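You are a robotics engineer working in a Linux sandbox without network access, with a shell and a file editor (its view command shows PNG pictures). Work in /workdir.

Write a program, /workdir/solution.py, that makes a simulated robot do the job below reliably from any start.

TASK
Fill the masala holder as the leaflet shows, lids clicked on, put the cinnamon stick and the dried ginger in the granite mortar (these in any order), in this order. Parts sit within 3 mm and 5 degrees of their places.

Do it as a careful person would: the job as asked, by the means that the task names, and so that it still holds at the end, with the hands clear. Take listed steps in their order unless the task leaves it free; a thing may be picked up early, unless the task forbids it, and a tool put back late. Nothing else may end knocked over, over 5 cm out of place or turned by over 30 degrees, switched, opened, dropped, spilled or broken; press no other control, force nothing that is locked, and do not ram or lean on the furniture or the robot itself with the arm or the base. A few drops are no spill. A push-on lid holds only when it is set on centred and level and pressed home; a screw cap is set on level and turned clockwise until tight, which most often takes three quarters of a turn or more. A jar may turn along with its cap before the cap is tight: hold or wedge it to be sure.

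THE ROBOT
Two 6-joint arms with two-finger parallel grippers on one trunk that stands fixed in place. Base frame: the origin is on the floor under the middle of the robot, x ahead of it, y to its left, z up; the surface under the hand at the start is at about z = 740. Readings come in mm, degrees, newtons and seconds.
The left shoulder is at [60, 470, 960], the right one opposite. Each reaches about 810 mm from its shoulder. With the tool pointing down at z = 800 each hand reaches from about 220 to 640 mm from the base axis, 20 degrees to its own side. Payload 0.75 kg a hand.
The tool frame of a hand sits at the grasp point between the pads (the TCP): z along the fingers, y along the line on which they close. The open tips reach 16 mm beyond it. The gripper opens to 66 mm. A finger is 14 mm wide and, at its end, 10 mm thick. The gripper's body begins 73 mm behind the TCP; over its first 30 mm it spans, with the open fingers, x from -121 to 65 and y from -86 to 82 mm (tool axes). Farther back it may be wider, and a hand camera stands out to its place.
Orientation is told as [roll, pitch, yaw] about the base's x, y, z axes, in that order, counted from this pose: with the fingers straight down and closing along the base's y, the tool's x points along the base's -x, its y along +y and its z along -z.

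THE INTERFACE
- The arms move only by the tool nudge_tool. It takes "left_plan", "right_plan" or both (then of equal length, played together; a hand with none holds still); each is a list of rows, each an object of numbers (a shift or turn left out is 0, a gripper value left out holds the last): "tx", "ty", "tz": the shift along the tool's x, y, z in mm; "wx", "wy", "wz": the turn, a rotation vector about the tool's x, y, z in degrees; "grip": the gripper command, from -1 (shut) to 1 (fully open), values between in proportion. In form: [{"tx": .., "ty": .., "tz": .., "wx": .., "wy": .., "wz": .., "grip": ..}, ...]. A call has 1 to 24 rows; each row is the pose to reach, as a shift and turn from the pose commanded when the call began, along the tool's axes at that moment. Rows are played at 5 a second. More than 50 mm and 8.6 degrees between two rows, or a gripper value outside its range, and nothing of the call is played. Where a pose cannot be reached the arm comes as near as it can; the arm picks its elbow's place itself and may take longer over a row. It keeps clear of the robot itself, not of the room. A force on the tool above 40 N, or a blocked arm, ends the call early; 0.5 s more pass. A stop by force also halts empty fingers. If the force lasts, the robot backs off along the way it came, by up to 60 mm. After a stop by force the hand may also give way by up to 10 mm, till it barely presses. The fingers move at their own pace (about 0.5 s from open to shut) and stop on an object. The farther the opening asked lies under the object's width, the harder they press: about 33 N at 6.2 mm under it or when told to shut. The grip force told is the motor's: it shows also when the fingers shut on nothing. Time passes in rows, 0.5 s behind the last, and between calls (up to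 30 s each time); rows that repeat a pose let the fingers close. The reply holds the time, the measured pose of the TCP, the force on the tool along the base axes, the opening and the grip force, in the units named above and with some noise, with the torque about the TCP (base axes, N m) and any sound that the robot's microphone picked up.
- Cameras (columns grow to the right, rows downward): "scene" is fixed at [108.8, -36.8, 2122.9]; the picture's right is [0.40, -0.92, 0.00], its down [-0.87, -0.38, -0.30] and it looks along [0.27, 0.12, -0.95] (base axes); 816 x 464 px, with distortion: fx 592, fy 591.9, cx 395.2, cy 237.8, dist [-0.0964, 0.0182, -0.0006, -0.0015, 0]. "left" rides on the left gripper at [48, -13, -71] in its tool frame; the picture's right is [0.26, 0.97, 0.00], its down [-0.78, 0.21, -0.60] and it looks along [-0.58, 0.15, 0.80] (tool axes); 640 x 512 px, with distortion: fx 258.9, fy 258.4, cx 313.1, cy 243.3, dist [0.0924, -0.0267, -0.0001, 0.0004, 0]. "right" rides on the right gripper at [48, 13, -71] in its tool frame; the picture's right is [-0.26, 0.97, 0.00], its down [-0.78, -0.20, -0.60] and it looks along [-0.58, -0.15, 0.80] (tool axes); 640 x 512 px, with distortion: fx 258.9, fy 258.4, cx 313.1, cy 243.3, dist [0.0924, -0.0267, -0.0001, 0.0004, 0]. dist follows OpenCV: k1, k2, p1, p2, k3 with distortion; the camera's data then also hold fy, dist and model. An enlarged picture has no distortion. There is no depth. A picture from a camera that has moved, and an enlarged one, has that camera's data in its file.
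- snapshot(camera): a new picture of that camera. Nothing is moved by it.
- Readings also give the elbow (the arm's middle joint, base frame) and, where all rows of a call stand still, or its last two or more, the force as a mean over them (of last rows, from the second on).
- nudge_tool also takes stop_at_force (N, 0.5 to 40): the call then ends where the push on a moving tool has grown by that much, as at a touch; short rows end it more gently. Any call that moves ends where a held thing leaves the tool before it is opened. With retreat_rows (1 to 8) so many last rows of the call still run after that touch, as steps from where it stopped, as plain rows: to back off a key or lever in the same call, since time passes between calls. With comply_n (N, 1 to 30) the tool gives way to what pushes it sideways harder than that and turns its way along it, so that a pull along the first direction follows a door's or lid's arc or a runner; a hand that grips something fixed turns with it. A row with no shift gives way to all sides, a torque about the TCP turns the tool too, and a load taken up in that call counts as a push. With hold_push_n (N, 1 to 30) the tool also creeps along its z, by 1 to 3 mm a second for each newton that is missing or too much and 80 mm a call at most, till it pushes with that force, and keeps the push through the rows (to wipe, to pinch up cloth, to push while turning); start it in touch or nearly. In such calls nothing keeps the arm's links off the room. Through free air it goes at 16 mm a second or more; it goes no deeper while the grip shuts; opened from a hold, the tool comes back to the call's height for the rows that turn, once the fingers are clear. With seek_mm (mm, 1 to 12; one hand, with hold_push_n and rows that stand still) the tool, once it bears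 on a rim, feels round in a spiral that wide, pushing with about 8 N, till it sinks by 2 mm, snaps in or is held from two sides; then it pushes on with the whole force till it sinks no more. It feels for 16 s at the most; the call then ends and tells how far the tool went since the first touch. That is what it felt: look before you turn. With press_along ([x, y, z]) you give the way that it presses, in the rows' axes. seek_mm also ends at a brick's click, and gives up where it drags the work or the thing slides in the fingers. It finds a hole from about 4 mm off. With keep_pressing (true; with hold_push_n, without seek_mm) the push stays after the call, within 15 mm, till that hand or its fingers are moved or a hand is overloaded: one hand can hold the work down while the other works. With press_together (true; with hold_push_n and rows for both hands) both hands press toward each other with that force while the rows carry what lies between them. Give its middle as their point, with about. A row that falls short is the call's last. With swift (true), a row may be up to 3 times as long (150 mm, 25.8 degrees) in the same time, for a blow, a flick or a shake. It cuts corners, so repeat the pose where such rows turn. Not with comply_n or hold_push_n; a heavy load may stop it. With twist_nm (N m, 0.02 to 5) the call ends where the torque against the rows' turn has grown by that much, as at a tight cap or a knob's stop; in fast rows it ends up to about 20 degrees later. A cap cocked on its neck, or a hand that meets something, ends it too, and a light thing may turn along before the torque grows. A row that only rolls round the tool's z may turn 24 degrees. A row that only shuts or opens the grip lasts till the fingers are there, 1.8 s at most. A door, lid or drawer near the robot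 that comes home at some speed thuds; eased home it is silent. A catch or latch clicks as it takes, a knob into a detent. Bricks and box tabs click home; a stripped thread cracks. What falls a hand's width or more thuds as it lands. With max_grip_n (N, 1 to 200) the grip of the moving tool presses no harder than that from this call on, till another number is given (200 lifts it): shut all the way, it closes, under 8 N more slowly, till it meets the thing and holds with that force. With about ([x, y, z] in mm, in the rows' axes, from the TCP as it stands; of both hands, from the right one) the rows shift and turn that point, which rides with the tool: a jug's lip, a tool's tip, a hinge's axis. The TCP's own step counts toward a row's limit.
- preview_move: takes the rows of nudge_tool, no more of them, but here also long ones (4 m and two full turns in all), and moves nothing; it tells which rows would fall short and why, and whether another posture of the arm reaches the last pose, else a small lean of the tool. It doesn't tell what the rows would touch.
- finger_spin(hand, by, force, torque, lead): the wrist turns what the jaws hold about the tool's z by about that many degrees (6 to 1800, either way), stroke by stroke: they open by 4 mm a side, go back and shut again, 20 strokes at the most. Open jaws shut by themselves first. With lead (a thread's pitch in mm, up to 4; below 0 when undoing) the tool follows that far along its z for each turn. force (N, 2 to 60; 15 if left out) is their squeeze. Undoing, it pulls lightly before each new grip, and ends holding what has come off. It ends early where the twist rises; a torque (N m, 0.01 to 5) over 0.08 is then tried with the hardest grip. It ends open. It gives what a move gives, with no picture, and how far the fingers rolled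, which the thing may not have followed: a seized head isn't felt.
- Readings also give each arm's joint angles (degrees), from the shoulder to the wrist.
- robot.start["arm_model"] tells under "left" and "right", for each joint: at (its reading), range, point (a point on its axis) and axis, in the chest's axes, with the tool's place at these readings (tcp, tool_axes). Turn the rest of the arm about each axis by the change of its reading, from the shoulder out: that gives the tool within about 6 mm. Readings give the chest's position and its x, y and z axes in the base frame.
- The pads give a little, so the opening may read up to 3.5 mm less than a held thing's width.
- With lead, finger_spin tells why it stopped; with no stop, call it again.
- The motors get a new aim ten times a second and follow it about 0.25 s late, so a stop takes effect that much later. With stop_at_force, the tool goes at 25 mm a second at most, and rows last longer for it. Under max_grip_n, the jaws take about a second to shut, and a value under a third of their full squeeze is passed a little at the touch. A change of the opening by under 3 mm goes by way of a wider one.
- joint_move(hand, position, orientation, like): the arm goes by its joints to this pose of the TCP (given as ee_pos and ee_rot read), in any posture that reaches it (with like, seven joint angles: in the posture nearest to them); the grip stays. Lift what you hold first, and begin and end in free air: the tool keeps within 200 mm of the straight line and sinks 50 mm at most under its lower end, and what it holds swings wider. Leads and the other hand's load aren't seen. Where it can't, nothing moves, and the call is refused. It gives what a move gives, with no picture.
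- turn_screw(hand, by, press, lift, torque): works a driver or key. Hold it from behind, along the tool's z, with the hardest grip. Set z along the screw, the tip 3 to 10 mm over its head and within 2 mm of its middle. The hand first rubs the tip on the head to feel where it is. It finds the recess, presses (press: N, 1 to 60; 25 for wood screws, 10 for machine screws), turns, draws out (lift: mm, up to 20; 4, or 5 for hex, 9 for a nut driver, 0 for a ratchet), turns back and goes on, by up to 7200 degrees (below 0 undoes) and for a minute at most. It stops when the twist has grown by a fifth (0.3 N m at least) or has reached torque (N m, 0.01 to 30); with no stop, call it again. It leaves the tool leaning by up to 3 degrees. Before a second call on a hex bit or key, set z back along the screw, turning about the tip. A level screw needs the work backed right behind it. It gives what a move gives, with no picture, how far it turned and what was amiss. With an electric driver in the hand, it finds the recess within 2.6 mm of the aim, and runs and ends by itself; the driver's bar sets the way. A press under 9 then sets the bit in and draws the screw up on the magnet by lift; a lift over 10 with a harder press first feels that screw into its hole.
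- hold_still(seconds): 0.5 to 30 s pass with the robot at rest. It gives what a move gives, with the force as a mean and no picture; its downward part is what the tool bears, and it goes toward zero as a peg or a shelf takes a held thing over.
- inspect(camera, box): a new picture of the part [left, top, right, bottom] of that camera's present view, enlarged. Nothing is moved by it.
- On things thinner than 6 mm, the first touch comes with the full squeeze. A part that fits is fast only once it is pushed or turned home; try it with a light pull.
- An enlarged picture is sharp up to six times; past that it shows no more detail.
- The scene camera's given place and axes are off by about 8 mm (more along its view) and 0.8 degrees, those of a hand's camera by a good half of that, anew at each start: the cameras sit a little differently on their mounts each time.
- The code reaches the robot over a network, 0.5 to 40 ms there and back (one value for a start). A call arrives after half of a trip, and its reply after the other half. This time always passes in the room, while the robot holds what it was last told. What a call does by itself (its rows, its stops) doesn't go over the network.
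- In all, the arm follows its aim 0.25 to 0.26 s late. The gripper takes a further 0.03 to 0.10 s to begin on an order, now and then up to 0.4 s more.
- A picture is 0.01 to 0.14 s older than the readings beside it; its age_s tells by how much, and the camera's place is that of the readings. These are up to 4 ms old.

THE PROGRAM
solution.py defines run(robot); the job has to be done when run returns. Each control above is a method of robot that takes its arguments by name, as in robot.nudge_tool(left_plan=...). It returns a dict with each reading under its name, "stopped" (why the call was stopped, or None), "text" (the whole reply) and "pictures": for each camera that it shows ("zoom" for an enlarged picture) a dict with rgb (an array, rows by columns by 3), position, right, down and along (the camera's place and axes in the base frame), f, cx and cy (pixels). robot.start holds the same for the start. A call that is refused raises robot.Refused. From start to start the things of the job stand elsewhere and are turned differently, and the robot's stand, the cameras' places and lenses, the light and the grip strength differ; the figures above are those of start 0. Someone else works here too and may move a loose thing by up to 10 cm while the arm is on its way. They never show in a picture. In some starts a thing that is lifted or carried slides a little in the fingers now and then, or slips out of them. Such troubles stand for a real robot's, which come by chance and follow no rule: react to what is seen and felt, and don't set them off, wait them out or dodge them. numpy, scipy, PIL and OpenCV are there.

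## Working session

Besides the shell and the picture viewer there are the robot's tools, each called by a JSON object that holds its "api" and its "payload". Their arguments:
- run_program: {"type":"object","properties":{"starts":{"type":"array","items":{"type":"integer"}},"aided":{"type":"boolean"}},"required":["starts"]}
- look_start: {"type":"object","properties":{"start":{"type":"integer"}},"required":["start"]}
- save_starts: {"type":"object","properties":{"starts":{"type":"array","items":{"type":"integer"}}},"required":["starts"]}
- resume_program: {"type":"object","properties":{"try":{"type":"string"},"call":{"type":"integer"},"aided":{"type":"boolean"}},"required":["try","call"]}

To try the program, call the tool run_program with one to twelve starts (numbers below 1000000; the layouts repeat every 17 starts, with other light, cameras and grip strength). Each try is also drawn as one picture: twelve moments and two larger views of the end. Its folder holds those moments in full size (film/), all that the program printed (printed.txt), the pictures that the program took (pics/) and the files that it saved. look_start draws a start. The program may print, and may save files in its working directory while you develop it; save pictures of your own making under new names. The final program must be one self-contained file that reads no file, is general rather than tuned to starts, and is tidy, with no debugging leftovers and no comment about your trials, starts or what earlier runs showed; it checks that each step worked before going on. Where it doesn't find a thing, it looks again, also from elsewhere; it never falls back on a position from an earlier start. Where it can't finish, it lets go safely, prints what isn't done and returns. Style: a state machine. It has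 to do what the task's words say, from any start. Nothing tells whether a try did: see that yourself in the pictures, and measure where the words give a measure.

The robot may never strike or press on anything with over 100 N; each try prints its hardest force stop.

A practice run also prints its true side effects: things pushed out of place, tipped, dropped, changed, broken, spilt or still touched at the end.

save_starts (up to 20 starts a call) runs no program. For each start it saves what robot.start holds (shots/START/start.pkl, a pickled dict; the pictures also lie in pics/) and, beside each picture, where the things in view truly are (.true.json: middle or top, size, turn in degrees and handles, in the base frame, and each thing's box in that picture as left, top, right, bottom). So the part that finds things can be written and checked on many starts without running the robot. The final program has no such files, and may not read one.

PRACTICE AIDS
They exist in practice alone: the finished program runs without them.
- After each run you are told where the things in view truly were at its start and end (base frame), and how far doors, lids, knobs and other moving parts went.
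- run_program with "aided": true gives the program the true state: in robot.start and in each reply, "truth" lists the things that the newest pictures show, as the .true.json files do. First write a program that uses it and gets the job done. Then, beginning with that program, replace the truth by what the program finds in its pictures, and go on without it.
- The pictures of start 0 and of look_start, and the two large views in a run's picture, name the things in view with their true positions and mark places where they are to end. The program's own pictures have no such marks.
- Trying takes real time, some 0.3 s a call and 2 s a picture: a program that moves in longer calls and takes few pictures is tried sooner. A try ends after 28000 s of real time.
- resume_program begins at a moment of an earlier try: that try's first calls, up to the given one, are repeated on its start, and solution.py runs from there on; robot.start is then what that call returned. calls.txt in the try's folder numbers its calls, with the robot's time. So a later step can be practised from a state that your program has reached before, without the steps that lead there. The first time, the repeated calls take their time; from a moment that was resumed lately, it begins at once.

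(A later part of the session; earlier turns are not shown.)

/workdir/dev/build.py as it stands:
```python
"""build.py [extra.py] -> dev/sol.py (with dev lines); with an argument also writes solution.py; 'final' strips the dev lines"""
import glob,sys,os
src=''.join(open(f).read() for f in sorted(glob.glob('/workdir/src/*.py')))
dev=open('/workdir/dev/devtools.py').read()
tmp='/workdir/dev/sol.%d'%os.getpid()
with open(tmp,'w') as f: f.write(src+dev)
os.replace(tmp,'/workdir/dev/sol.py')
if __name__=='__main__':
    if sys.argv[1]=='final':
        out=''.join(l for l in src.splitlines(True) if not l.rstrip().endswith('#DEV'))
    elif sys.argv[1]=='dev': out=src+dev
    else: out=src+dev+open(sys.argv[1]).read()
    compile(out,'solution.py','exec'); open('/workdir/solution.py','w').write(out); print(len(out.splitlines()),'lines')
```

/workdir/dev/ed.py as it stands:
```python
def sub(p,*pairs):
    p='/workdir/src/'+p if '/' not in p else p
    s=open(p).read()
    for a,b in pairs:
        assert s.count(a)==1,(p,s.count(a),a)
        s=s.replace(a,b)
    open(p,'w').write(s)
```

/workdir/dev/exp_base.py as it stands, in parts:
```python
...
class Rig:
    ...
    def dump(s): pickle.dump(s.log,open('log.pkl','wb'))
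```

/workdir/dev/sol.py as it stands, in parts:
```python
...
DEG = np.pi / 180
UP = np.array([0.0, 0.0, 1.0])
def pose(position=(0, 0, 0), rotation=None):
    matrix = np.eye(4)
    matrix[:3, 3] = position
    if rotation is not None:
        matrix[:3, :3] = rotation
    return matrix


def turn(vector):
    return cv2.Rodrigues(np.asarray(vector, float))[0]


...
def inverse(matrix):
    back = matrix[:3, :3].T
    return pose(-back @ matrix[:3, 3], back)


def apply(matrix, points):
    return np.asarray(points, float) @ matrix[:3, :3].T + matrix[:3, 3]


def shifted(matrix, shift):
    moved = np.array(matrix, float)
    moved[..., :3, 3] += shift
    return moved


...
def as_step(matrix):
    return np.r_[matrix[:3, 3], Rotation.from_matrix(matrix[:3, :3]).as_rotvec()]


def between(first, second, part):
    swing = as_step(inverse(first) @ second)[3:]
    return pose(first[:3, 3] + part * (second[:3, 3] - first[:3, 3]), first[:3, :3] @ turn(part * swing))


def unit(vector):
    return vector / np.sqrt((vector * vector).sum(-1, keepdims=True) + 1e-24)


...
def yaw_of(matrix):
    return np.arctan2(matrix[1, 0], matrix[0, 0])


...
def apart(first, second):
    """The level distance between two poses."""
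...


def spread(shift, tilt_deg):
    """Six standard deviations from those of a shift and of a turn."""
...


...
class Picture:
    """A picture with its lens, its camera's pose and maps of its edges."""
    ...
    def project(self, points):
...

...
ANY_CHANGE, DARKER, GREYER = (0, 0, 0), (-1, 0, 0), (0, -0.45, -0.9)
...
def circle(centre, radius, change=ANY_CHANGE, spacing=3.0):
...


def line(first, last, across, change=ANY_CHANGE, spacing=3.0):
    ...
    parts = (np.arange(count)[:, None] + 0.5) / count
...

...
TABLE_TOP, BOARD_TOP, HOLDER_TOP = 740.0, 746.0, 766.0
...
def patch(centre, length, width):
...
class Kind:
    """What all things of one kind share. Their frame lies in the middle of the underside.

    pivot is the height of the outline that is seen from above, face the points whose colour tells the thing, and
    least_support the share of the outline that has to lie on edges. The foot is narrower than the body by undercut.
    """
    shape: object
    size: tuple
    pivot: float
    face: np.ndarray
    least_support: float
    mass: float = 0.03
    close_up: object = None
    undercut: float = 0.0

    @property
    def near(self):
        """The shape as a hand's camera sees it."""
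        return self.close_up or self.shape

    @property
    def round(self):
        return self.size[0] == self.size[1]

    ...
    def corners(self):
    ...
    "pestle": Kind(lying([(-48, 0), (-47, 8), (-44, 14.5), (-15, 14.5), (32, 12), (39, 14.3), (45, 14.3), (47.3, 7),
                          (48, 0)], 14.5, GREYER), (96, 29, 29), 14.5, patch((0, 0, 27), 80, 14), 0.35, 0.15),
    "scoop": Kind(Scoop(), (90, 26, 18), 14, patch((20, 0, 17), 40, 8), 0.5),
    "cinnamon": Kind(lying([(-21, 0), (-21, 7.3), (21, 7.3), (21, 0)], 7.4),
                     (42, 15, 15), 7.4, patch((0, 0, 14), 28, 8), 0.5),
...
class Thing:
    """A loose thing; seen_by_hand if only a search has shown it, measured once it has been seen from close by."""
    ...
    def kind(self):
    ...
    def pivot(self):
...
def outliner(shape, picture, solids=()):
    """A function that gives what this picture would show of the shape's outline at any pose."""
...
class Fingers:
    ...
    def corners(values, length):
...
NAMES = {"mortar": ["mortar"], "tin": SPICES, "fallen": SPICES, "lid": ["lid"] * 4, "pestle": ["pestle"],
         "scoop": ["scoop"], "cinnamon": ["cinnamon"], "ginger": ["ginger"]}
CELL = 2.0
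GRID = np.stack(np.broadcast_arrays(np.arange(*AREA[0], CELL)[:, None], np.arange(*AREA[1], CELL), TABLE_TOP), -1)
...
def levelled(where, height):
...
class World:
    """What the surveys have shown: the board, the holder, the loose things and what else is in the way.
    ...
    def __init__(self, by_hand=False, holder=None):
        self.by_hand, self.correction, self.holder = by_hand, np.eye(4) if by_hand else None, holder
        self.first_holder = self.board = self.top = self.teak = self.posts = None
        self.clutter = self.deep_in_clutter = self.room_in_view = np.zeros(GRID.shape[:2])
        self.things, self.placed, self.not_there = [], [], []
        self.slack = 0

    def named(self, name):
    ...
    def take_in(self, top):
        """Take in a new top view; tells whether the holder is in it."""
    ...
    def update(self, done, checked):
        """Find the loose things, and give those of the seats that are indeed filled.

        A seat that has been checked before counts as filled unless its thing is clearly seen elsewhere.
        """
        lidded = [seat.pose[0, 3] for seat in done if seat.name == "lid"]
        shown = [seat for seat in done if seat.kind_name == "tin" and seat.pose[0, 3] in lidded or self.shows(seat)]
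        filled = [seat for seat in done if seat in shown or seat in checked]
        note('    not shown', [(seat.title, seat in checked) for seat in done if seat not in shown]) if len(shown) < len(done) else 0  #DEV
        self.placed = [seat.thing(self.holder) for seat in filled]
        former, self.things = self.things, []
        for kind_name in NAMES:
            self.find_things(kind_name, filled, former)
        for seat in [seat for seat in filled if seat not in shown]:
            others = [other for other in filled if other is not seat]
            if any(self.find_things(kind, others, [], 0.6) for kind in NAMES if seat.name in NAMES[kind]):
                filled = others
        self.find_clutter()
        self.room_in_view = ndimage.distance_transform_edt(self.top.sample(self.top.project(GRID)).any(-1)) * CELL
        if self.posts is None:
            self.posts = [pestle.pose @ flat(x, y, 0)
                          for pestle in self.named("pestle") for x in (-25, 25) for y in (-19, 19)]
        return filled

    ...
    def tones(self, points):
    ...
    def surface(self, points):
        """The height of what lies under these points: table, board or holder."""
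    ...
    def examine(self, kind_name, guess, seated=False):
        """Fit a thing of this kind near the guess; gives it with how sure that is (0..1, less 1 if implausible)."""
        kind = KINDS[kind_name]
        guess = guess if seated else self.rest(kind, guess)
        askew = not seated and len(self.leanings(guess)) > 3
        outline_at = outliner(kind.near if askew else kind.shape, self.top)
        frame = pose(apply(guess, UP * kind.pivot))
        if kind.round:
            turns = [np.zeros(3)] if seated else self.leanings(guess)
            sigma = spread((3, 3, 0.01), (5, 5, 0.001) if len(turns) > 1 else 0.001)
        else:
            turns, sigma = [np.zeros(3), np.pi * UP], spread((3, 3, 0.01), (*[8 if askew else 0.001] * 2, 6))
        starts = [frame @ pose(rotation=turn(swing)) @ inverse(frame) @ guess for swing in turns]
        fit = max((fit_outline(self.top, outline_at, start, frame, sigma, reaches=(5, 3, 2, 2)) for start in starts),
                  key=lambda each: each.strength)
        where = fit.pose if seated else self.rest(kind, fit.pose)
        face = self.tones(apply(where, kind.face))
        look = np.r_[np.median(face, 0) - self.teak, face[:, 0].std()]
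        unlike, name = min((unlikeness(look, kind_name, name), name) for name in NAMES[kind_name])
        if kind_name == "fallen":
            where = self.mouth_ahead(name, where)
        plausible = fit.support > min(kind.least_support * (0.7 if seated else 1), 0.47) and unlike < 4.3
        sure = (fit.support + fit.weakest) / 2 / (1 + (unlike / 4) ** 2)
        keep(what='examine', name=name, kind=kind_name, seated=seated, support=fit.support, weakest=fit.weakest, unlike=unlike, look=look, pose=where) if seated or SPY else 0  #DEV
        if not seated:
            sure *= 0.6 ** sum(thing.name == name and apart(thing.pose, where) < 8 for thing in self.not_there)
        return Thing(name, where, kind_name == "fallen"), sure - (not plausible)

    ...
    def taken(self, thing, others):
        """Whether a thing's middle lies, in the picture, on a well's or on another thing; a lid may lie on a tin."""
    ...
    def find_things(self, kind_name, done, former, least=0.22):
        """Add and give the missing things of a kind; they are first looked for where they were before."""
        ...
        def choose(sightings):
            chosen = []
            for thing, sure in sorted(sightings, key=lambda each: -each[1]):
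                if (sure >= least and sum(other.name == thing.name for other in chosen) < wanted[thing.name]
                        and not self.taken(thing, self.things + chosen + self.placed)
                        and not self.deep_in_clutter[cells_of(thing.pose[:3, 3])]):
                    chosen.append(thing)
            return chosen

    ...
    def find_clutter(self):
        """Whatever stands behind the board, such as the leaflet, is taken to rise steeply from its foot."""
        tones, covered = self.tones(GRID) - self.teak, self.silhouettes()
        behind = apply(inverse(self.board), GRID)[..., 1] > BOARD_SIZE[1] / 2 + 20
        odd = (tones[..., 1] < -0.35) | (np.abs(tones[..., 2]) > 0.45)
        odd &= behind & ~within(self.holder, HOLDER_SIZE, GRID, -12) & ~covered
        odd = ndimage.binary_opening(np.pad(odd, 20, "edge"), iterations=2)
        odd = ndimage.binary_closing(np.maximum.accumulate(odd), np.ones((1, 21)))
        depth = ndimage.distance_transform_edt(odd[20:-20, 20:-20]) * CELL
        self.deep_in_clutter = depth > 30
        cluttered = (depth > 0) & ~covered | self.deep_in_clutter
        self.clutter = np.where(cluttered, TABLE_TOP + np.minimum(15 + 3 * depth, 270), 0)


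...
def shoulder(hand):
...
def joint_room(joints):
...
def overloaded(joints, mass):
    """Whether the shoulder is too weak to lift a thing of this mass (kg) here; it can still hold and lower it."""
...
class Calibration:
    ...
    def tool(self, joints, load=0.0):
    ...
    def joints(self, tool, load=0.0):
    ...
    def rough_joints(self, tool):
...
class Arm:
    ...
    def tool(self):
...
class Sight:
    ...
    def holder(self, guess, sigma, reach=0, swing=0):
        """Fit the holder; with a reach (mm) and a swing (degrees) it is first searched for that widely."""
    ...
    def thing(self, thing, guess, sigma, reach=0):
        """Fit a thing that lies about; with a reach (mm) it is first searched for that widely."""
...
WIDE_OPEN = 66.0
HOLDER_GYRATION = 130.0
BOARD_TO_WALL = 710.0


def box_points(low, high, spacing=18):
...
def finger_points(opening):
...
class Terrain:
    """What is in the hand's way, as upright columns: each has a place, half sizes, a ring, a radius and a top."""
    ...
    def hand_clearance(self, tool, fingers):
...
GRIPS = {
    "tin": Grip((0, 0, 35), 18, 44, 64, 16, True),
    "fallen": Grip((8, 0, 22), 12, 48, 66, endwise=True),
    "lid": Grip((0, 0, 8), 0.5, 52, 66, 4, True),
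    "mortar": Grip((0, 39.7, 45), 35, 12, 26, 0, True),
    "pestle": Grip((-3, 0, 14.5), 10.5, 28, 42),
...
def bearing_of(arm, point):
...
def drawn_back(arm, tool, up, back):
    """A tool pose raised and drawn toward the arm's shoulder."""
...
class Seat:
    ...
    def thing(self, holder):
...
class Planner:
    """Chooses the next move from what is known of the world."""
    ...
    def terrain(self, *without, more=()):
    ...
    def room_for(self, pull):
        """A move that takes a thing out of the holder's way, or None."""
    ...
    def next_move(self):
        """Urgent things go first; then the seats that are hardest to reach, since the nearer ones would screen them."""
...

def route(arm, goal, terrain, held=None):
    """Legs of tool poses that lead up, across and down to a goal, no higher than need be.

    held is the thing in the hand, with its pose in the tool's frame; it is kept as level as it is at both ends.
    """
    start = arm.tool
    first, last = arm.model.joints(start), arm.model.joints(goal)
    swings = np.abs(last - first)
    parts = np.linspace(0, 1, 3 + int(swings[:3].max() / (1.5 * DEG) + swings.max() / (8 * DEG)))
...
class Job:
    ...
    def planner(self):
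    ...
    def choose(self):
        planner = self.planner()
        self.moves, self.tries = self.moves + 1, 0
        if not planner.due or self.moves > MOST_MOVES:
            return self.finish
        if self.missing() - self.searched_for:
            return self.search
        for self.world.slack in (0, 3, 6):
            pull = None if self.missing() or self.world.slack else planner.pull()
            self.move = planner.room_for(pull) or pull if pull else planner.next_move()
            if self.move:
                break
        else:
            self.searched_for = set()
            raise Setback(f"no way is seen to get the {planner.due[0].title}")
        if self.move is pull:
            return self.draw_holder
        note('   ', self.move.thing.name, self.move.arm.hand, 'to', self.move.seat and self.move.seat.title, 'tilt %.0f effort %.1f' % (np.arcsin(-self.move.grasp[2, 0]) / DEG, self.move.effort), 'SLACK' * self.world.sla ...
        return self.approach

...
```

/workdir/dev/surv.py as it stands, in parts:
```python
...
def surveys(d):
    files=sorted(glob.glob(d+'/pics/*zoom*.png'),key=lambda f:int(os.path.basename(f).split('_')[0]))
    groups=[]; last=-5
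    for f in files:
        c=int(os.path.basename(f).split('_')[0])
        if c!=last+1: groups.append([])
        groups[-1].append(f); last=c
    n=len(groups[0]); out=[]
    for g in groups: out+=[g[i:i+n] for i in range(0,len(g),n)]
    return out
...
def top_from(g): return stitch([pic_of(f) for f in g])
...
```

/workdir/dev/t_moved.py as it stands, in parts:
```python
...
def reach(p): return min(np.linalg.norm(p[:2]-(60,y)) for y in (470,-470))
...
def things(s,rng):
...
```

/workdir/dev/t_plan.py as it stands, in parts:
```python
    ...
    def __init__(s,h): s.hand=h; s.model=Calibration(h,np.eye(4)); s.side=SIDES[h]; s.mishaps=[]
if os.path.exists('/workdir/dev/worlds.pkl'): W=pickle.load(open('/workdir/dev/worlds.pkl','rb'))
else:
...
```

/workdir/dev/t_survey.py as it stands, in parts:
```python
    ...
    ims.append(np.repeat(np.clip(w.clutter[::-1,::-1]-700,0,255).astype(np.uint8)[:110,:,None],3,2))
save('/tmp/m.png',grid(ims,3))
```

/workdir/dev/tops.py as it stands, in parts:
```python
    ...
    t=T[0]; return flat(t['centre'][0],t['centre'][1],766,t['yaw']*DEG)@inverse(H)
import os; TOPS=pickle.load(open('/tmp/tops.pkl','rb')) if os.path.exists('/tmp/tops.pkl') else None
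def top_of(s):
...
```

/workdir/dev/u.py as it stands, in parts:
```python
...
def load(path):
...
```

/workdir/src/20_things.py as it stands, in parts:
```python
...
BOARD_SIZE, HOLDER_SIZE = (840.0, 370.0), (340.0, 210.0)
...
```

```bash
cd /workdir && cat > /tmp/v.py <<'EOF'
from surv import *
import sol
d='runs/029_start1013'
S=surveys(d); top=top_from(S[0]); w=World(); w.take_in(top)
orig=World.examine
def ex(self,k,g,seated=False):
    t,s=orig(self,k,g,seated)
    if k=='pestle': print(t.pose[:2,3].round(),round(yaw_of(t.pose)/DEG),'%.2f'%s,{a:np.round(b,2) for a,b in REC[-1].items() if a in('support','weakest','unlike','look')})
    return t,s
REC=[]
sol.SPY=True; sol.keep=lambda **k: REC.append(k)
World.examine=ex
w.update([],set())
EOF
./py /tmp/v.py | head -30
```

```text
[ 566. -277.] -90 0.40 {'support': np.float64(0.55), 'weakest': np.float64(0.38), 'unlike': np.float64(1.6), 'look': array([ 0.14, -0.6 , -0.61,  0.17])}
[ 566. -263.] -91 0.29 {'support': np.float64(0.54), 'weakest': np.float64(0.13), 'unlike': np.float64(1.66), 'look': array([ 0.14, -0.61, -0.62,  0.18])}
[770. 233.] 92 0.23 {'support': np.float64(0.42), 'weakest': np.float64(0.35), 'unlike': np.float64(3.25), 'look': array([ 0.04, -0.34, -0.41,  0.17])}
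[571.  16.] -7 0.32 {'support': np.float64(0.38), 'weakest': np.float64(0.31), 'unlike': np.float64(1.21), 'look': array([ 0.11, -0.59, -0.59,  0.22])}
[650.  11.] 174 -0.79 {'support': np.float64(0.34), 'weakest': np.float64(0.15), 'unlike': np.float64(1.69), 'look': array([ 0.15, -0.58, -0.58,  0.25])}
[494.  23.] -7 0.27 {'support': np.float64(0.36), 'weakest': np.float64(0.28), 'unlike': np.float64(1.71), 'look': array([ 0.23, -0.63, -0.61,  0.18])}
[805. 267.] 2 0.44 {'support': np.float64(0.48), 'weakest': np.float64(0.44), 'unlike': np.float64(0.81), 'look': array([ 0.16, -0.54, -0.56,  0.2 ])}
[430.  28.] -6 -0.87 {'support': np.float64(0.28), 'weakest': np.float64(0.01), 'unlike': np.float64(0.99), 'look': array([ 0.12, -0.57, -0.58,  0.2 ])}
[769.  87.] -93 -0.86 {'support': np.float64(0.31), 'weakest': np.float64(0.03), 'unlike': np.float64(1.82), 'look': array([ 0.26, -0.6 , -0.62,  0.22])}
[591.  15.] -7 -0.83 {'support': np.float64(0.29), 'weakest': np.float64(0.08), 'unlike': np.float64(0.97), 'look': array([ 0.05, -0.54, -0.53,  0.22])}
[515.  21.] -8 -0.75 {'support': np.float64(0.33), 'weakest': np.float64(0.21), 'unlike': np.float64(1.03), 'look': array([ 0.17, -0.59, -0.58,  0.19])}
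[450.  27.] 178 0.30 {'support': np.float64(0.37), 'weakest': np.float64(0.31), 'unlike': np.float64(1.46), 'look': array([ 0.19, -0.6 , -0.61,  0.2 ])}
[770. 184.] 92 0.13 {'support': np.float64(0.36), 'weakest': np.float64(0.06), 'unlike': np.float64(3.08), 'look': array([ 0.06, -0.34, -0.42,  0.21])}
[608.  14.] 179 0.28 {'support': np.float64(0.36), 'weakest': np.float64(0.29), 'unlike': np.float64(1.63), 'look': array([ 0.17, -0.61, -0.6 ,  0.24])}
[805. -84.] 90 -0.95 {'support': np.float64(0.36), 'weakest': np.float64(0.22), 'unlike': np.float64(9.07), 'look': array([-0.46,  0.  , -0.22,  0.25])}
[ 297. -349.] -93 -0.87 {'support': np.float64(0.32), 'weakest': np.float64(0.03), 'unlike': np.float64(2.36), 'look': array([ 0.38, -0.61, -0.38,  0.24])}
[483.  24.] -8 0.27 {'support': np.float64(0.37), 'weakest': np.float64(0.26), 'unlike': np.float64(1.62), 'look': array([ 0.22, -0.62, -0.61,  0.18])}
[523.  22.] -7 0.31 {'support': np.float64(0.36), 'weakest': np.float64(0.27), 'unlike': np.float64(0.82), 'look': array([ 0.14, -0.57, -0.56,  0.19])}
```

```bash
cd /workdir
cat > dev/t_margin.py <<'EOF'
"""margins of true over false sightings in the first surveys of all runs; args: part(0/1) kinds.."""
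from surv import *
import sol,sys,pickle,re
W=pickle.load(open('/workdir/dev/worlds.pkl','rb'))
dirs=[d for d in sorted(glob.glob('/workdir/runs/0*_start*')) if glob.glob(d+'/pics/*zoom*.png')]
part=int(sys.argv[1]); kinds=sys.argv[2:] or [k for k in NAMES if k!='fallen']
os.makedirs('/tmp/tops',exist_ok=True)
seen=set()
def first_top(d):
    f='/tmp/tops/%s.pkl'%d.split('/')[-1]
    if os.path.exists(f): return Picture(*pickle.load(open(f,'rb')))
    top=top_from(surveys(d)[0]); pickle.dump((top.rgb,top.focal,top.centre,top.camera),open(f,'wb')); return top
orig=World.examine
def ex(self,k,g,seated=False):
    t,s=orig(self,k,g,seated); REC.append((k,t,s,KEPT[-1])); return t,s
KEPT=[]; sol.SPY=True; sol.keep=lambda **k: KEPT.append(k); World.examine=ex
todo=[]
for d in dirs:
    s=int(d.split('start')[-1])
    if s in seen or s in (56,205): continue
    seen.add(s); todo.append((d,s))
for d,s in todo[part::2]:
    w=World(); w.take_in(first_top(d)); REC=[]
    if len(sys.argv)>2:
        for k in kinds: w.find_things(k,[],[])
    else: w.update([],set())
    ref=W[s%17]; to=w.holder@inverse(ref.holder); line='%5d'%s
    truth=[(t.name,to@t.pose) for t in ref.things]
    for k in kinds:
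        good={}; bad=(0,None)
        for kk,t,sure,info in REC:
            if kk!=k: continue
            i=[i for i,(n,p) in enumerate(truth) if n==t.name and apart(p,t.pose)<25]
            if i: good[i[0]]=max(good.get(i[0],-9),sure)
            elif sure>bad[0] and not w.taken(t,[Thing(n,p) for n,p in truth]): bad=(sure,t.pose[:2,3].round().astype(int).tolist())
        g=min(good.values()) if len(good)==len(NAMES[k]) else -9
        line+=' %s %.2f/%.2f%s'%(k[:3],g,bad[0],str(bad[1]).replace(' ','') if bad[0]>0.7*g else '')
    wrong=[t.name for t in w.things if not any(n==t.name and apart(p,t.pose)<25 for n,p in truth)]
    print(line,wrong or '',flush=True)
EOF
(./py dev/t_margin.py 0 > /tmp/a0.txt 2>&1 & ./py dev/t_margin.py 1 > /tmp/a1.txt 2>&1; wait); cat /tmp/a0.txt /tmp/a1.txt
```

```text
Traceback (most recent call last):
  File "/workdir/dev/t_margin.py", line 23, in <module>
    w=World(); w.take_in(first_top(d)); REC=[]
                         ~~~~~~~~~^^^
  File "/workdir/dev/t_margin.py", line 12, in first_top
    top=top_from(surveys(d)[0]); pickle.dump((top.rgb,top.focal,top.centre,top.camera),open(f,'wb')); return top
  File "/workdir/dev/surv.py", line 19, in top_from
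    def top_from(g): return stitch([pic_of(f) for f in g])
                                    ~~~~~~^^^
  File "/workdir/dev/surv.py", line 7, in pic_of
    j=json.load(open(f[:-4]+'.json')); j['rgb']=cv2.imread(f)[:,:,::-1].copy(); return Picture.of(j)
                ~~~~^^^^^^^^^^^^^^^^
FileNotFoundError: [Errno 2] No such file or directory: '/workdir/runs/002_start0/pics/001_zoom.json'
   18 mor 0.90/0.00 tin 0.56/0.00 lid 0.80/0.00 pes 0.40/0.40[789,149] sco 0.78/0.40 cin 0.90/0.37 gin 0.82/0.23 
   21 mor 0.77/0.00 tin 0.59/0.00 lid 0.77/0.00 pes 0.40/0.22 sco 0.81/0.37 cin 0.78/0.47 gin 0.55/0.00 
   44 mor 0.65/0.00 tin 0.60/0.00 lid 0.78/0.00 pes 0.63/0.39 sco 0.98/0.00 cin 0.82/0.00 gin 0.81/0.28 
   22 mor 0.92/0.00 tin 0.57/0.00 lid 0.81/0.00 pes 0.49/0.16 sco 0.79/0.00 cin 0.65/0.36 gin 0.62/0.27 
   19 mor 0.87/0.00 tin 0.60/0.00 lid 0.79/0.00 pes 0.38/0.21 sco 0.78/0.36 cin 0.89/0.36 gin 0.56/0.39 
   25 mor 0.88/0.00 tin 0.58/0.00 lid 0.86/0.00 pes 0.53/0.15 sco 0.79/0.48 cin 0.93/0.47 gin 0.64/0.23 
   29 mor 0.80/0.00 tin 0.61/0.00 lid 0.74/0.00 pes 0.47/0.34[781,206] sco 0.82/0.48 cin 0.95/0.39 gin 0.82/0.29 
   24 mor 0.76/0.00 tin 0.67/0.00 lid 0.75/0.00 pes 0.51/0.14 sco 0.81/0.00 cin 0.97/0.53 gin 0.74/0.19 
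   32 mor 0.92/0.00 tin 0.61/0.00 lid 0.66/0.00 pes 0.55/0.32 sco 0.86/0.44 cin 0.95/0.38 gin 0.75/0.24 
   37 mor 0.82/0.00 tin 0.50/0.00 lid 0.49/0.00 pes 0.59/0.17 sco 0.80/0.00 cin 0.78/0.43 gin 0.61/0.36 
   52 mor 0.69/0.00 tin 0.56/0.00 lid 0.55/0.00 pes 0.81/0.16 sco 0.79/0.40 cin 0.78/0.30 gin 0.61/0.28 
 1004 mor 0.87/0.00 tin 0.41/0.00 lid 0.86/0.00 pes 0.35/0.31[789,136] sco 0.88/0.46 cin 0.90/0.36 gin 0.85/0.00 
 1006 mor 0.80/0.00 tin 0.58/0.00 lid 0.60/0.00 pes 0.53/0.14 sco 0.95/0.46 cin 0.93/0.43 gin 0.61/0.52[817,132] 
 1013 mor 0.67/0.00 tin 0.62/0.00 lid 0.67/0.00 pes 0.40/0.44[805,267] sco 0.55/0.33 cin 0.86/0.36 gin 0.52/0.19 ['pestle']
 1016 mor 0.75/0.00 tin 0.68/0.00 lid 0.84/0.00 pes 0.69/0.19 sco 0.98/0.43 cin 0.95/0.39 gin 0.79/0.34 
```

```bash
cd /workdir && sed -i "s|if glob.glob(d+'/pics/\*zoom\*.png')\]|if glob.glob(d+'/pics/*zoom*.png') and d.split('/')[-1]>'024']|" dev/t_margin.py && ./py dev/t_margin.py 0 pestle; cat > /tmp/v.py <<'EOF'
from surv import *
import pickle
W=pickle.load(open('/workdir/dev/worlds.pkl','rb'))
ims=[]
for f in sorted(glob.glob('/tmp/tops/*.pkl')):
    s=int(f[:-4].split('start')[-1])
    if s not in (18,21,19,1004,1013,52,29,22): continue
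    top=Picture(*pickle.load(open(f,'rb'))); w=World(); w.take_in(top); ref=W[s%17]
    g=w.holder@inverse(ref.holder)@ref.named('pestle')[0].pose
    t,sure=w.examine('pestle',g)
    c=top.project(t.pivot()[:3,3]).astype(int); z=3
    im=cv2.resize(top.rgb[c[1]-40:c[1]+40,c[0]-95:c[0]+95],None,fx=z,fy=z,interpolation=cv2.INTER_CUBIC)
    o=outliner(t.kind.shape,top)(t.pose)
    for u,v in (top.project(o.points)-c+[95,40]+.5)*z-.5: cv2.circle(im,(int(u),int(v)),1,(255,0,0),-1)
    cv2.putText(im,'%d %.2f'%(s,sure),(5,20),0,.6,(0,0,255),2); ims.append(im)
cv2.imwrite('/tmp/m.png',np.vstack([np.hstack(ims[i:i+2]) for i in range(0,8,2)])[:,:,::-1])
EOF
./py /tmp/v.py
```

```text
   18 pes 0.40/0.40[789,149] 
   21 pes 0.40/0.22 
   44 pes 0.63/0.39 
   22 pes 0.49/0.16 
   19 pes 0.38/0.21 
   25 pes 0.53/0.15 
   29 pes 0.47/0.34[781,206] 
   24 pes 0.51/0.14 
   32 pes 0.55/0.32 
   37 pes 0.59/0.17 
   52 pes 0.81/0.16 
 1004 pes 0.35/0.31[789,136] 
 1006 pes 0.53/0.14 
 1013 pes 0.40/0.44[805,267] ['pestle']
 1016 pes 0.69/0.19 
```

View /tmp/m.png

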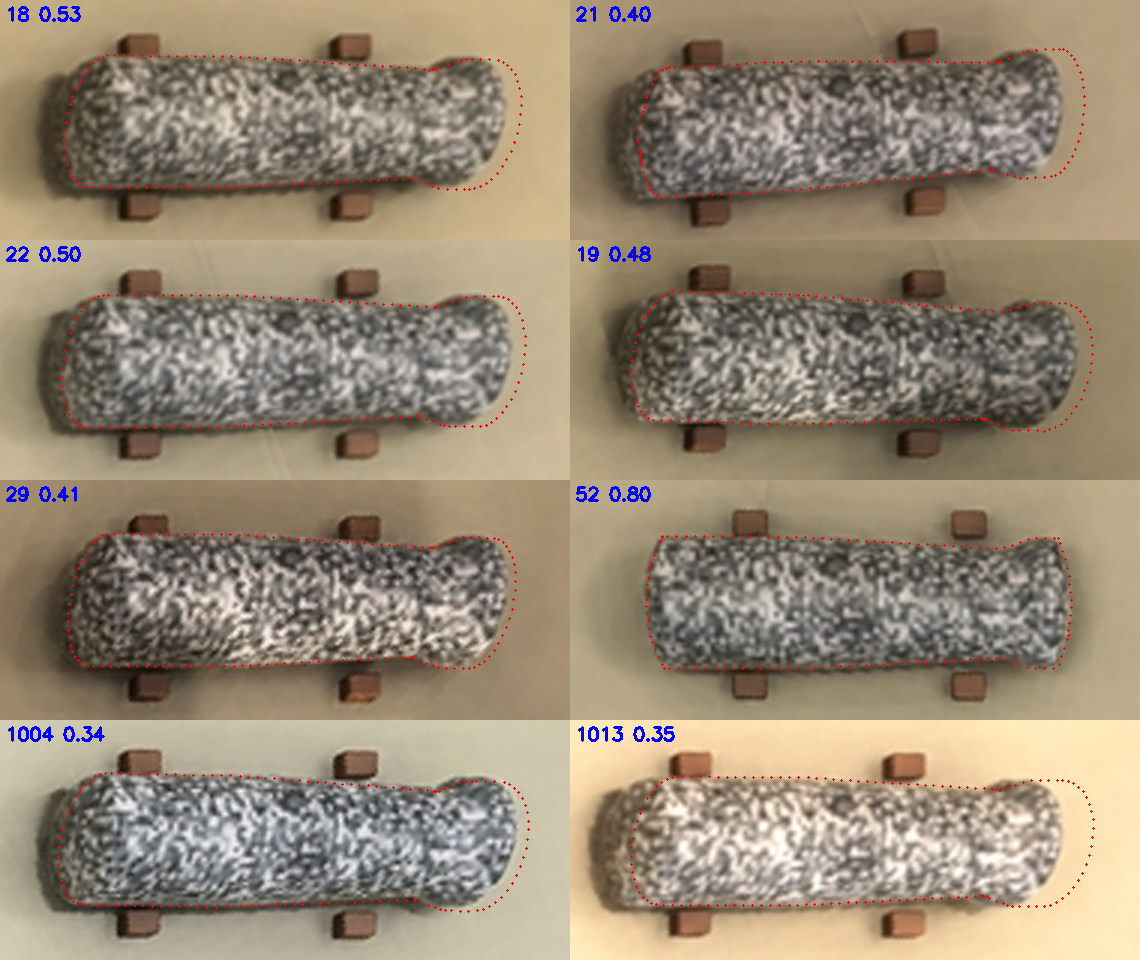

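```bash
cd /workdir && ./py dev/t_margin.py 1 pestle | tr '\n' ';'; cat > /tmp/v.py <<'EOF'
from surv import *
import pickle,sol
W=pickle.load(open('/workdir/dev/worlds.pkl','rb'))
orig=World.examine
def ex(self,k,g,seated=False):
    t,s=orig(self,k,g,seated); REC.append((t,s)); return t,s
World.examine=ex
G=[];B=[]
for f in sorted(glob.glob('/tmp/tops/*.pkl')):
    s=int(f[:-4].split('start')[-1])
    top=Picture(*pickle.load(open(f,'rb'))); w=World(); w.take_in(top); ref=W[s%17]
    g=w.holder@inverse(ref.holder)@ref.named('pestle')[0].pose
    REC=[]; w.find_things('pestle',[],[])
    for t,sure in REC:
        if sure<0.15: continue
        face=w.tones(apply(t.pose,t.kind.face))[:,0].reshape(15,81)
        cells=face[:,:80].reshape(3,5,16,5).std((1,3)).ravel()
        (G if apart(g,t.pose)<15 else B).append((s,sure,*np.percentile(cells,[15,25,50])))
G,B=np.array(G),np.array(B)
print(); print(np.percentile(G,[0,10,50,100],axis=0).round(3)); print(np.percentile(B,[0,50,90,97,100],axis=0).round(3)); print(len(G),len(B)); print(B[B[:,3].argsort()[-6:]].round(3))
EOF
./py /tmp/v.py
```

```text
   20 pes 0.65/0.17 ;   27 pes 0.75/0.22 ;   50 pes 0.44/0.00 ;   26 pes 0.56/0.20 ;   23 pes 0.48/0.00 ;   28 pes 0.61/0.31 ;   43 pes 0.38/0.12 ;   31 pes 0.52/0.16 ;   33 pes 0.56/0.16 ;   38 pes 0.47/0.29 ; 1003 pes 0.54/0.16 ; 1005 pes 0.40/0.19 ; 1011 pes 0.36/0.00 ; 1014 pes 0.46/0.20 ;
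[[  18.      0.18    0.05    0.09    0.12]
 [  21.      0.22    0.09    0.1     0.12]
 [  32.5     0.38    0.11    0.11    0.14]
 [1016.      0.81    0.13    0.14    0.16]]
[[  18.      0.15    0.      0.      0.  ]
 [  37.      0.22    0.01    0.02    0.06]
 [1013.      0.32    0.1     0.12    0.15]
 [1015.92    0.39    0.12    0.13    0.17]
 [1016.      0.44    0.13    0.13    0.18]]
52 69
[[  33.      0.29    0.1     0.12    0.15]
 [  25.      0.31    0.11    0.12    0.15]
 [1004.      0.21    0.11    0.12    0.15]
 [  19.      0.18    0.12    0.13    0.14]
 [  38.      0.24    0.13    0.13    0.16]
 [  23.      0.3     0.12    0.13    0.15]]
```

```bash
cd /workdir && cat > /tmp/v.py <<'EOF'
from surv import *
import pickle,sol
W=pickle.load(open('/workdir/dev/worlds.pkl','rb'))
orig=World.examine
def ex(self,k,g,seated=False):
    t,s=orig(self,k,g,seated); REC.append((t,s)); return t,s
World.examine=ex
G=[];B=[]
for f in sorted(glob.glob('/tmp/tops/*.pkl')):
    s=int(f[:-4].split('start')[-1])
    top=Picture(*pickle.load(open(f,'rb'))); w=World(); w.take_in(top); ref=W[s%17]
    g=w.holder@inverse(ref.holder)@ref.named('pestle')[0].pose
    REC=[]; w.find_things('pestle',[],[])
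    for t,sure in REC:
        if sure<0.15: continue
        face=w.tones(apply(t.pose,t.kind.face))[:,0]
        row=(s,sure,*t.pose[:2,3],np.median(np.abs(np.diff(face))))
        if apart(g,t.pose)<15: G.append(row)
        elif apart(g,t.pose)>45: B.append(row)
G,B=np.array(G),np.array(B); np.set_printoptions(precision=3)
print(np.percentile(G[:,-1],[0,10,50,100])); print(np.percentile(B[:,-1],[0,50,90,97,100])); print(len(G),len(B)); print(B[B[:,-1].argsort()[-8:]])
EOF
./py /tmp/v.py
```

```text
[0.063 0.076 0.088 0.11 ]
[0.002 0.004 0.007 0.012 0.015]
52 46
[[  27.       0.217  765.04   233.154    0.007]
 [1013.       0.271  493.577   22.951    0.007]
 [1013.       0.279  608.433   14.161    0.007]
 [1013.       0.27   483.02    23.954    0.007]
 [  37.       0.166  300.103 -260.249    0.007]
 [1013.       0.301  449.877   27.23     0.012]
 [  29.       0.283  802.082  144.11     0.012]
 [1013.       0.315  571.111   15.948    0.015]]
```

```bash
cd /workdir && cat > /tmp/e.py <<'EOF'
from ed import sub
sub('20_things.py',
('''    pivot is the height of the outline that is seen from above, face the points whose colour tells the thing, and
    least_support the share of the outline that has to lie on edges. The foot is narrower than the body by undercut.
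''','''    pivot is the height of the outline that is seen from above, and least_support the share of it that has to lie on
    edges. face holds the points whose colour tells the thing; their brightness differs by least_speckle or more from
    one to the next. The foot is narrower than the body by undercut.
'''),
('''    undercut: float = 0.0
''','''    undercut: float = 0.0
    least_speckle: float = 0.0
'''),
('''                          (48, 0)], 14.5, GREYER), (96, 29, 29), 14.5, patch((0, 0, 27), 80, 14), 0.35, 0.15),
''','''                          (48, 0)], 14.5, GREYER),
                   (96, 29, 29), 14.5, patch((0, 0, 27), 80, 14), 0.3, 0.15, least_speckle=0.025),
'''))
sub('30_survey.py',
('''        if self.posts is None:
''','''        if not self.posts:
'''),
('''        self.first_holder = self.board = self.top = self.teak = self.posts = None
''','''        self.first_holder = self.board = self.top = self.teak = None
'''),
('''        self.things, self.placed, self.not_there = [], [], []
''','''        self.things, self.placed, self.not_there, self.posts = [], [], [], []
'''),
('''        plausible = fit.support > min(kind.least_support * (0.7 if seated else 1), 0.47) and unlike < 4.3
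''','''        plausible = (fit.support > min(kind.least_support * (0.7 if seated else 1), 0.47) and unlike < 4.3
                     and np.median(np.abs(np.diff(face[:, 0]))) >= kind.least_speckle)
'''),
('''look=look, pose=where) if seated''','''look=look, speckle=np.median(np.abs(np.diff(face[:, 0]))), pose=where) if seated'''),
('''        self.deep_in_clutter = depth > 30
        cluttered = (depth > 0) & ~covered | self.deep_in_clutter
        self.clutter = np.where(cluttered, TABLE_TOP + np.minimum(15 + 3 * depth, 270), 0)
''','''        self.clutter = np.where((depth > 0) & ~covered | (depth > 30), TABLE_TOP + np.minimum(15 + 3 * depth, 270), 0)
        self.in_clutter = (ndimage.distance_transform_edt(depth <= 30) * CELL < 25) & (depth > 0)
'''),
('self.clutter = self.deep_in_clutter = self.room_in_view','self.clutter = self.in_clutter = self.room_in_view'),
('and not self.deep_in_clutter[cells_of','and not self.in_clutter[cells_of'))
sub('60_job.py',
('''            self.searched_for = set()
            raise''','''            self.searched_for = set()
            self.world.not_there += [thing for seat in planner.due[:1] for thing in self.world.named(seat.name)]
            raise'''))
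s=open('/workdir/src/50_plan.py').read()
i=s.index('def route(')
s=s[:i]+'''def kept_near(arm, poses, board):
    """The same way, drawn toward the shoulder between its ends, so that what slips out stays within reach."""
    reaches = np.array([np.linalg.norm((where[:3, 3] - shoulder(arm.hand))[:2]) for where in poses])
    bearings = np.array([bearing_of(arm, where[:3, 3]) for where in poses])
    off_the_edge = (board[0, 3] - 60 - shoulder(arm.hand)[0]) / np.maximum(np.cos(bearings), 0.1)
    ends = [reaches[end] - 1800 * np.abs(bearings - bearings[end]) for end in (0, -1)]
    backs = np.maximum(reaches - np.max([*ends, np.maximum(off_the_edge, CARRYING_REACH)], 0), 0)

    def room(way):
        return joint_room(arm.model.rough_joints(np.array(way))).min()

    options = ([drawn_back(arm, where, 0, part * back) for where, back in zip(poses, backs)] for part in (1, 0.5, 0))
    return next(way for way in options if room(way) >= min(room(poses), 3 * DEG))


def route(arm, goal, terrain, held=None):
    """Legs of tool poses that lead up, across and down to a goal, no higher than need be.

    held is the thing in the hand, with its pose in the tool's frame; it is kept as level as it is at both ends.
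    """
    start = arm.tool
    first, last = arm.model.joints(start), arm.model.joints(goal)
    swings = np.abs(last - first)
    count = 3 + int(swings[:3].max() / (1.5 * DEG) + swings.max() / (8 * DEG))
    parts = np.linspace(0, 1, count if held is None else 3 * count)
    across = [arm.model.tool(first + part * (last - first)) for part in parts]
    for part, where in zip(parts, across):
        where[2, 3] = start[2, 3] + part * (goal[2, 3] - start[2, 3])
        if held is not None:
            upward = unit(start[2, :3] + part * (goal[2, :3] - start[2, :3]))
            where[:3, :3] = turn(np.cross(where[:3, :3] @ upward, UP)) @ where[:3, :3]
    points, margin, slope = finger_points(WIDE_OPEN), 22, 0
    if held is not None:
        across = kept_near(arm, across, terrain.world.board)
        bulk = [apply(held.pose, held.kind.corners() * (part, part, 1)) for part in (0, 0.5, 1)]
        points, margin, slope = np.vstack([finger_points(arm.opening), *bulk]), 28, 0.7

    def shortfall(where):
        low = apply(where, points)
        return margin - min(terrain.hand_clearance(where, points), (low[:, 2] - terrain.world.surface(low)).min())

    def needed_height(where):
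        rise = 0.0
        while (more := shortfall(shifted(where, UP * rise))) >= 0 and where[2, 3] + rise < 1100:
            rise += np.clip(more, 4, 12)
        return where[2, 3] + rise if rise else 0

    needed = np.array([needed_height(where) for where in across])
    heights = [(needed - slope * np.array([apart(where, other) for other in across])).max() for where in across]
    across = [shifted(where, UP * max(height - where[2, 3], 0)) for where, height in zip(across, heights)]
    legs = [[between(start, across[0], part) for part in np.linspace(0, 1, 6)], across,
            [between(across[-1], goal, part) for part in np.linspace(0, 1, 6)]]
    return [leg for leg in legs if np.abs(as_step(inverse(leg[0]) @ leg[-1]) / spread(1, 0.5)).max() > 1]
'''
s=s.replace("BOARD_TO_WALL = 710.0\n","BOARD_TO_WALL = 710.0\nCARRYING_REACH = 540.0\n")
open('/workdir/src/50_plan.py','w').write(s)
EOF
./py /tmp/e.py && grep -n deep_in_clutter -r src dev/*.py | grep -v sol.py; cat > dev/t_route.py <<'EOF'
"""draw the carrying routes of the planned moves of some layouts"""
from t_plan import *
import matplotlib
EOF
python -c "import matplotlib" 2>&1; cat dev/tops.py | head -20
```

```text
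Traceback (most recent call last):
  File "<string>", line 1, in <module>
    import matplotlib
ModuleNotFoundError: No module named 'matplotlib'
import build
from data import *
from sol import *
np.set_printoptions(precision=2,suppress=True,linewidth=170)
def true_fix(cam,H,T):
    """world correction that puts the fitted holder on the true one"""
    t=T[0]; return flat(t['centre'][0],t['centre'][1],766,t['yaw']*DEG)@inverse(H)
import os; TOPS=pickle.load(open('/tmp/tops.pkl','rb')) if os.path.exists('/tmp/tops.pkl') else None
def top_of(s):
    rgb,f,c,cam,H,T=TOPS[s]; return Picture(rgb,f,c,true_fix(cam,H,T)@cam),T
def rectify(pic,F,w,h,k,rgb=None):
    xs=np.arange(-w,w,1/k); ys=-np.arange(-h,h,1/k); X=np.stack(np.broadcast_arrays(xs[None,:],ys[:,None],0.),-1)
    uv=pic.project(apply(F,X)).astype(np.float32); return cv2.remap(pic.rgb,uv[...,0],uv[...,1],cv2.INTER_CUBIC)
def ticks(im,w,h,k,d=10):
    for x in range(-(w//d)*d,w+1,d):
        for y in range(-(h//d)*d,h+1,d): cv2.circle(im,(int((x+w)*k),int((y+h)*k)),2 if x==0 or y==0 else 1,(0,0,255),-1)
    return im
from exp_base import pose as rpose
KIND={'tin':'tin','lid':'lid','mortar':'mortar','pestle':'pestle','scoop':'scoop','cinnamon':'cinnamon','ginger':'ginger'}
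def kind_of(name):
```

```bash
cd /workdir && sed -i 's/patch((0, 0, 27), 80, 14), 0.3, 0.15, least/patch((0, 0, 27), 80, 14), 0.35, 0.15, least/' src/20_things.py && cat > dev/mk_moves.py <<'EOF'
"""cache the planned moves of the layouts in /tmp/moves_N.pkl"""
from t_plan import *
for s in map(int,sys.argv[1:]):
    w=copy.deepcopy(W[s]); w.first_holder=w.holder; done=[]; out=[]; w.slack=0; w.room_in_view=np.full(GRID.shape[:2],999.)
    for _ in range(40):
        P=Planner(arms,w,done)
        if not P.due: break
        pull=P.pull() if not done else None
        m=P.room_for(pull) if pull else P.next_move()
        if pull and not m: w.holder=pull.holder; continue
        if m is None: break
        out.append(dict(hand=m.arm.hand,name=m.thing.name,grasp=m.grasp,start=m.start,end=m.end,depth=m.seat.depth if m.seat else 0,holder=w.holder,
                        others=[(t.name,t.pose) for t in w.things+P.placed if t is not m.thing]))
        m.thing.pose=m.end if m.seat else levelled(m.end,746)
        if m.seat: done.append(m.seat); w.things.remove(m.thing)
    pickle.dump(out,open('/tmp/moves_%d.pkl'%s,'wb'))
EOF
cat > dev/t_route.py <<'EOF'
"""draw the carrying routes of the cached moves"""
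from t_plan import *
ims=[]; rows=[]
for s in map(int,sys.argv[1:]):
    w=copy.deepcopy(W[s]); w.slack=0; im=np.full((330,600,3),255,np.uint8)
    px=lambda p: np.c_[(650-p[:,1])/2,(835-p[:,0])/2].astype(np.int32)
    im[cv2.resize((w.clutter>0)[::-1,::-1].astype(np.uint8),None,fx=1,fy=1)[:315,7:607].nonzero()]=210
    box=lambda F,S: px(apply(F,np.array([(-1,-1,0),(1,-1,0),(1,1,0),(-1,1,0)])*(S[0]/2,S[1]/2,0)))
    cv2.polylines(im,[box(w.board,BOARD_SIZE),box(w.holder,HOLDER_SIZE)],True,(0,0,0))
    for m in pickle.load(open('/tmp/moves_%d.pkl'%s,'rb')):
        w.holder=m['holder']; arm=next(a for a in arms if a.hand==m['hand']); held=Thing(m['name'],inverse(m['grasp']))
        arm.tool=m['start']@m['grasp']; arm.opening=GRIPS[held.kind_name].width
        goal=shifted(m['end'],UP*(28+m['depth']))@m['grasp']; t0=time.time()
        legs=route(arm,goal,Terrain(w,[Thing(*o) for o in m['others']]),held); dt=time.time()-t0
        path=np.array([p for leg in legs for p in leg]); foot=(path@held.pose)[:,:3,3]; h=foot[:,2]-w.surface(foot)
        J=arm.model.rough_joints(path); mass=held.kind.mass
        up=(np.diff(J[:,1])<-0.02*DEG)&overloaded(J[1:],mass)
        rows.append((s,m['name'],dt,joint_room(J).min()/DEG,np.abs(np.diff(J,axis=0)).max()/DEG,up.sum(),h.max(),np.linalg.norm(np.diff(foot,axis=0),axis=1).sum()))
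        P=px(foot)
        for a,b,hh in zip(P,P[1:],h): cv2.line(im,tuple(map(int,a)),tuple(map(int,b)),(int(np.clip(255-hh*3,0,255)),140*(m['hand']=='right'),int(np.clip(hh*3,0,255))),1,cv2.LINE_AA)
        cv2.putText(im,m['name'][:3],tuple(map(int,P[0])),0,.35,(0,0,0))
    cv2.putText(im,str(s),(5,20),0,.7,(0,0,0)); ims.append(im)
print('cpu max %.1f mean %.1f; mean top height %.0f, mean length %.0f'%(max(r[2] for r in rows),np.mean([r[2] for r in rows]),np.mean([r[6] for r in rows]),np.mean([r[7] for r in rows])))
for r in rows:
    if r[3]<1 or r[4]>8 or r[5] or r[6]>130: print('%d %s cpu %.1f room %.1f jump %.1f overloaded-up %d top %.0f len %.0f'%r)
ims+=[ims[0]*0]*(len(ims)%2); cv2.imwrite('/tmp/m.png',np.vstack([np.hstack(ims[i:i+2]) for i in range(0,len(ims),2)])[:1000])
EOF
python dev/build.py dev; (./py dev/mk_moves.py 13 0 1 2 3 4 5 6 7 & ./py dev/mk_moves.py 8 9 10 11 12 14 15 16; wait) 2>&1 | tail -5; ls /tmp/moves_*
```

```text
2464 lines
Still running in the background as job /tmp/bash_jobs.1000/53634b6d6cc0 (pid 5564).
```

```bash
cd /workdir && mkdir -p dev/moves && cp /tmp/moves_*.pkl dev/moves/ && ./py dev/t_route.py 13 2 0 8 10 11 1 3 4 5 6 7 9 12 14 15 16
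```

```text
cpu max 3.7 mean 1.0; mean top height 73, mean length 379
13 lid cpu 0.8 room 11.2 jump 9.3 overloaded-up 0 top 93 len 578
0 lid cpu 0.6 room 11.5 jump 8.0 overloaded-up 0 top 92 len 525
12 lid cpu 1.1 room 5.5 jump 8.5 overloaded-up 0 top 93 len 618
```

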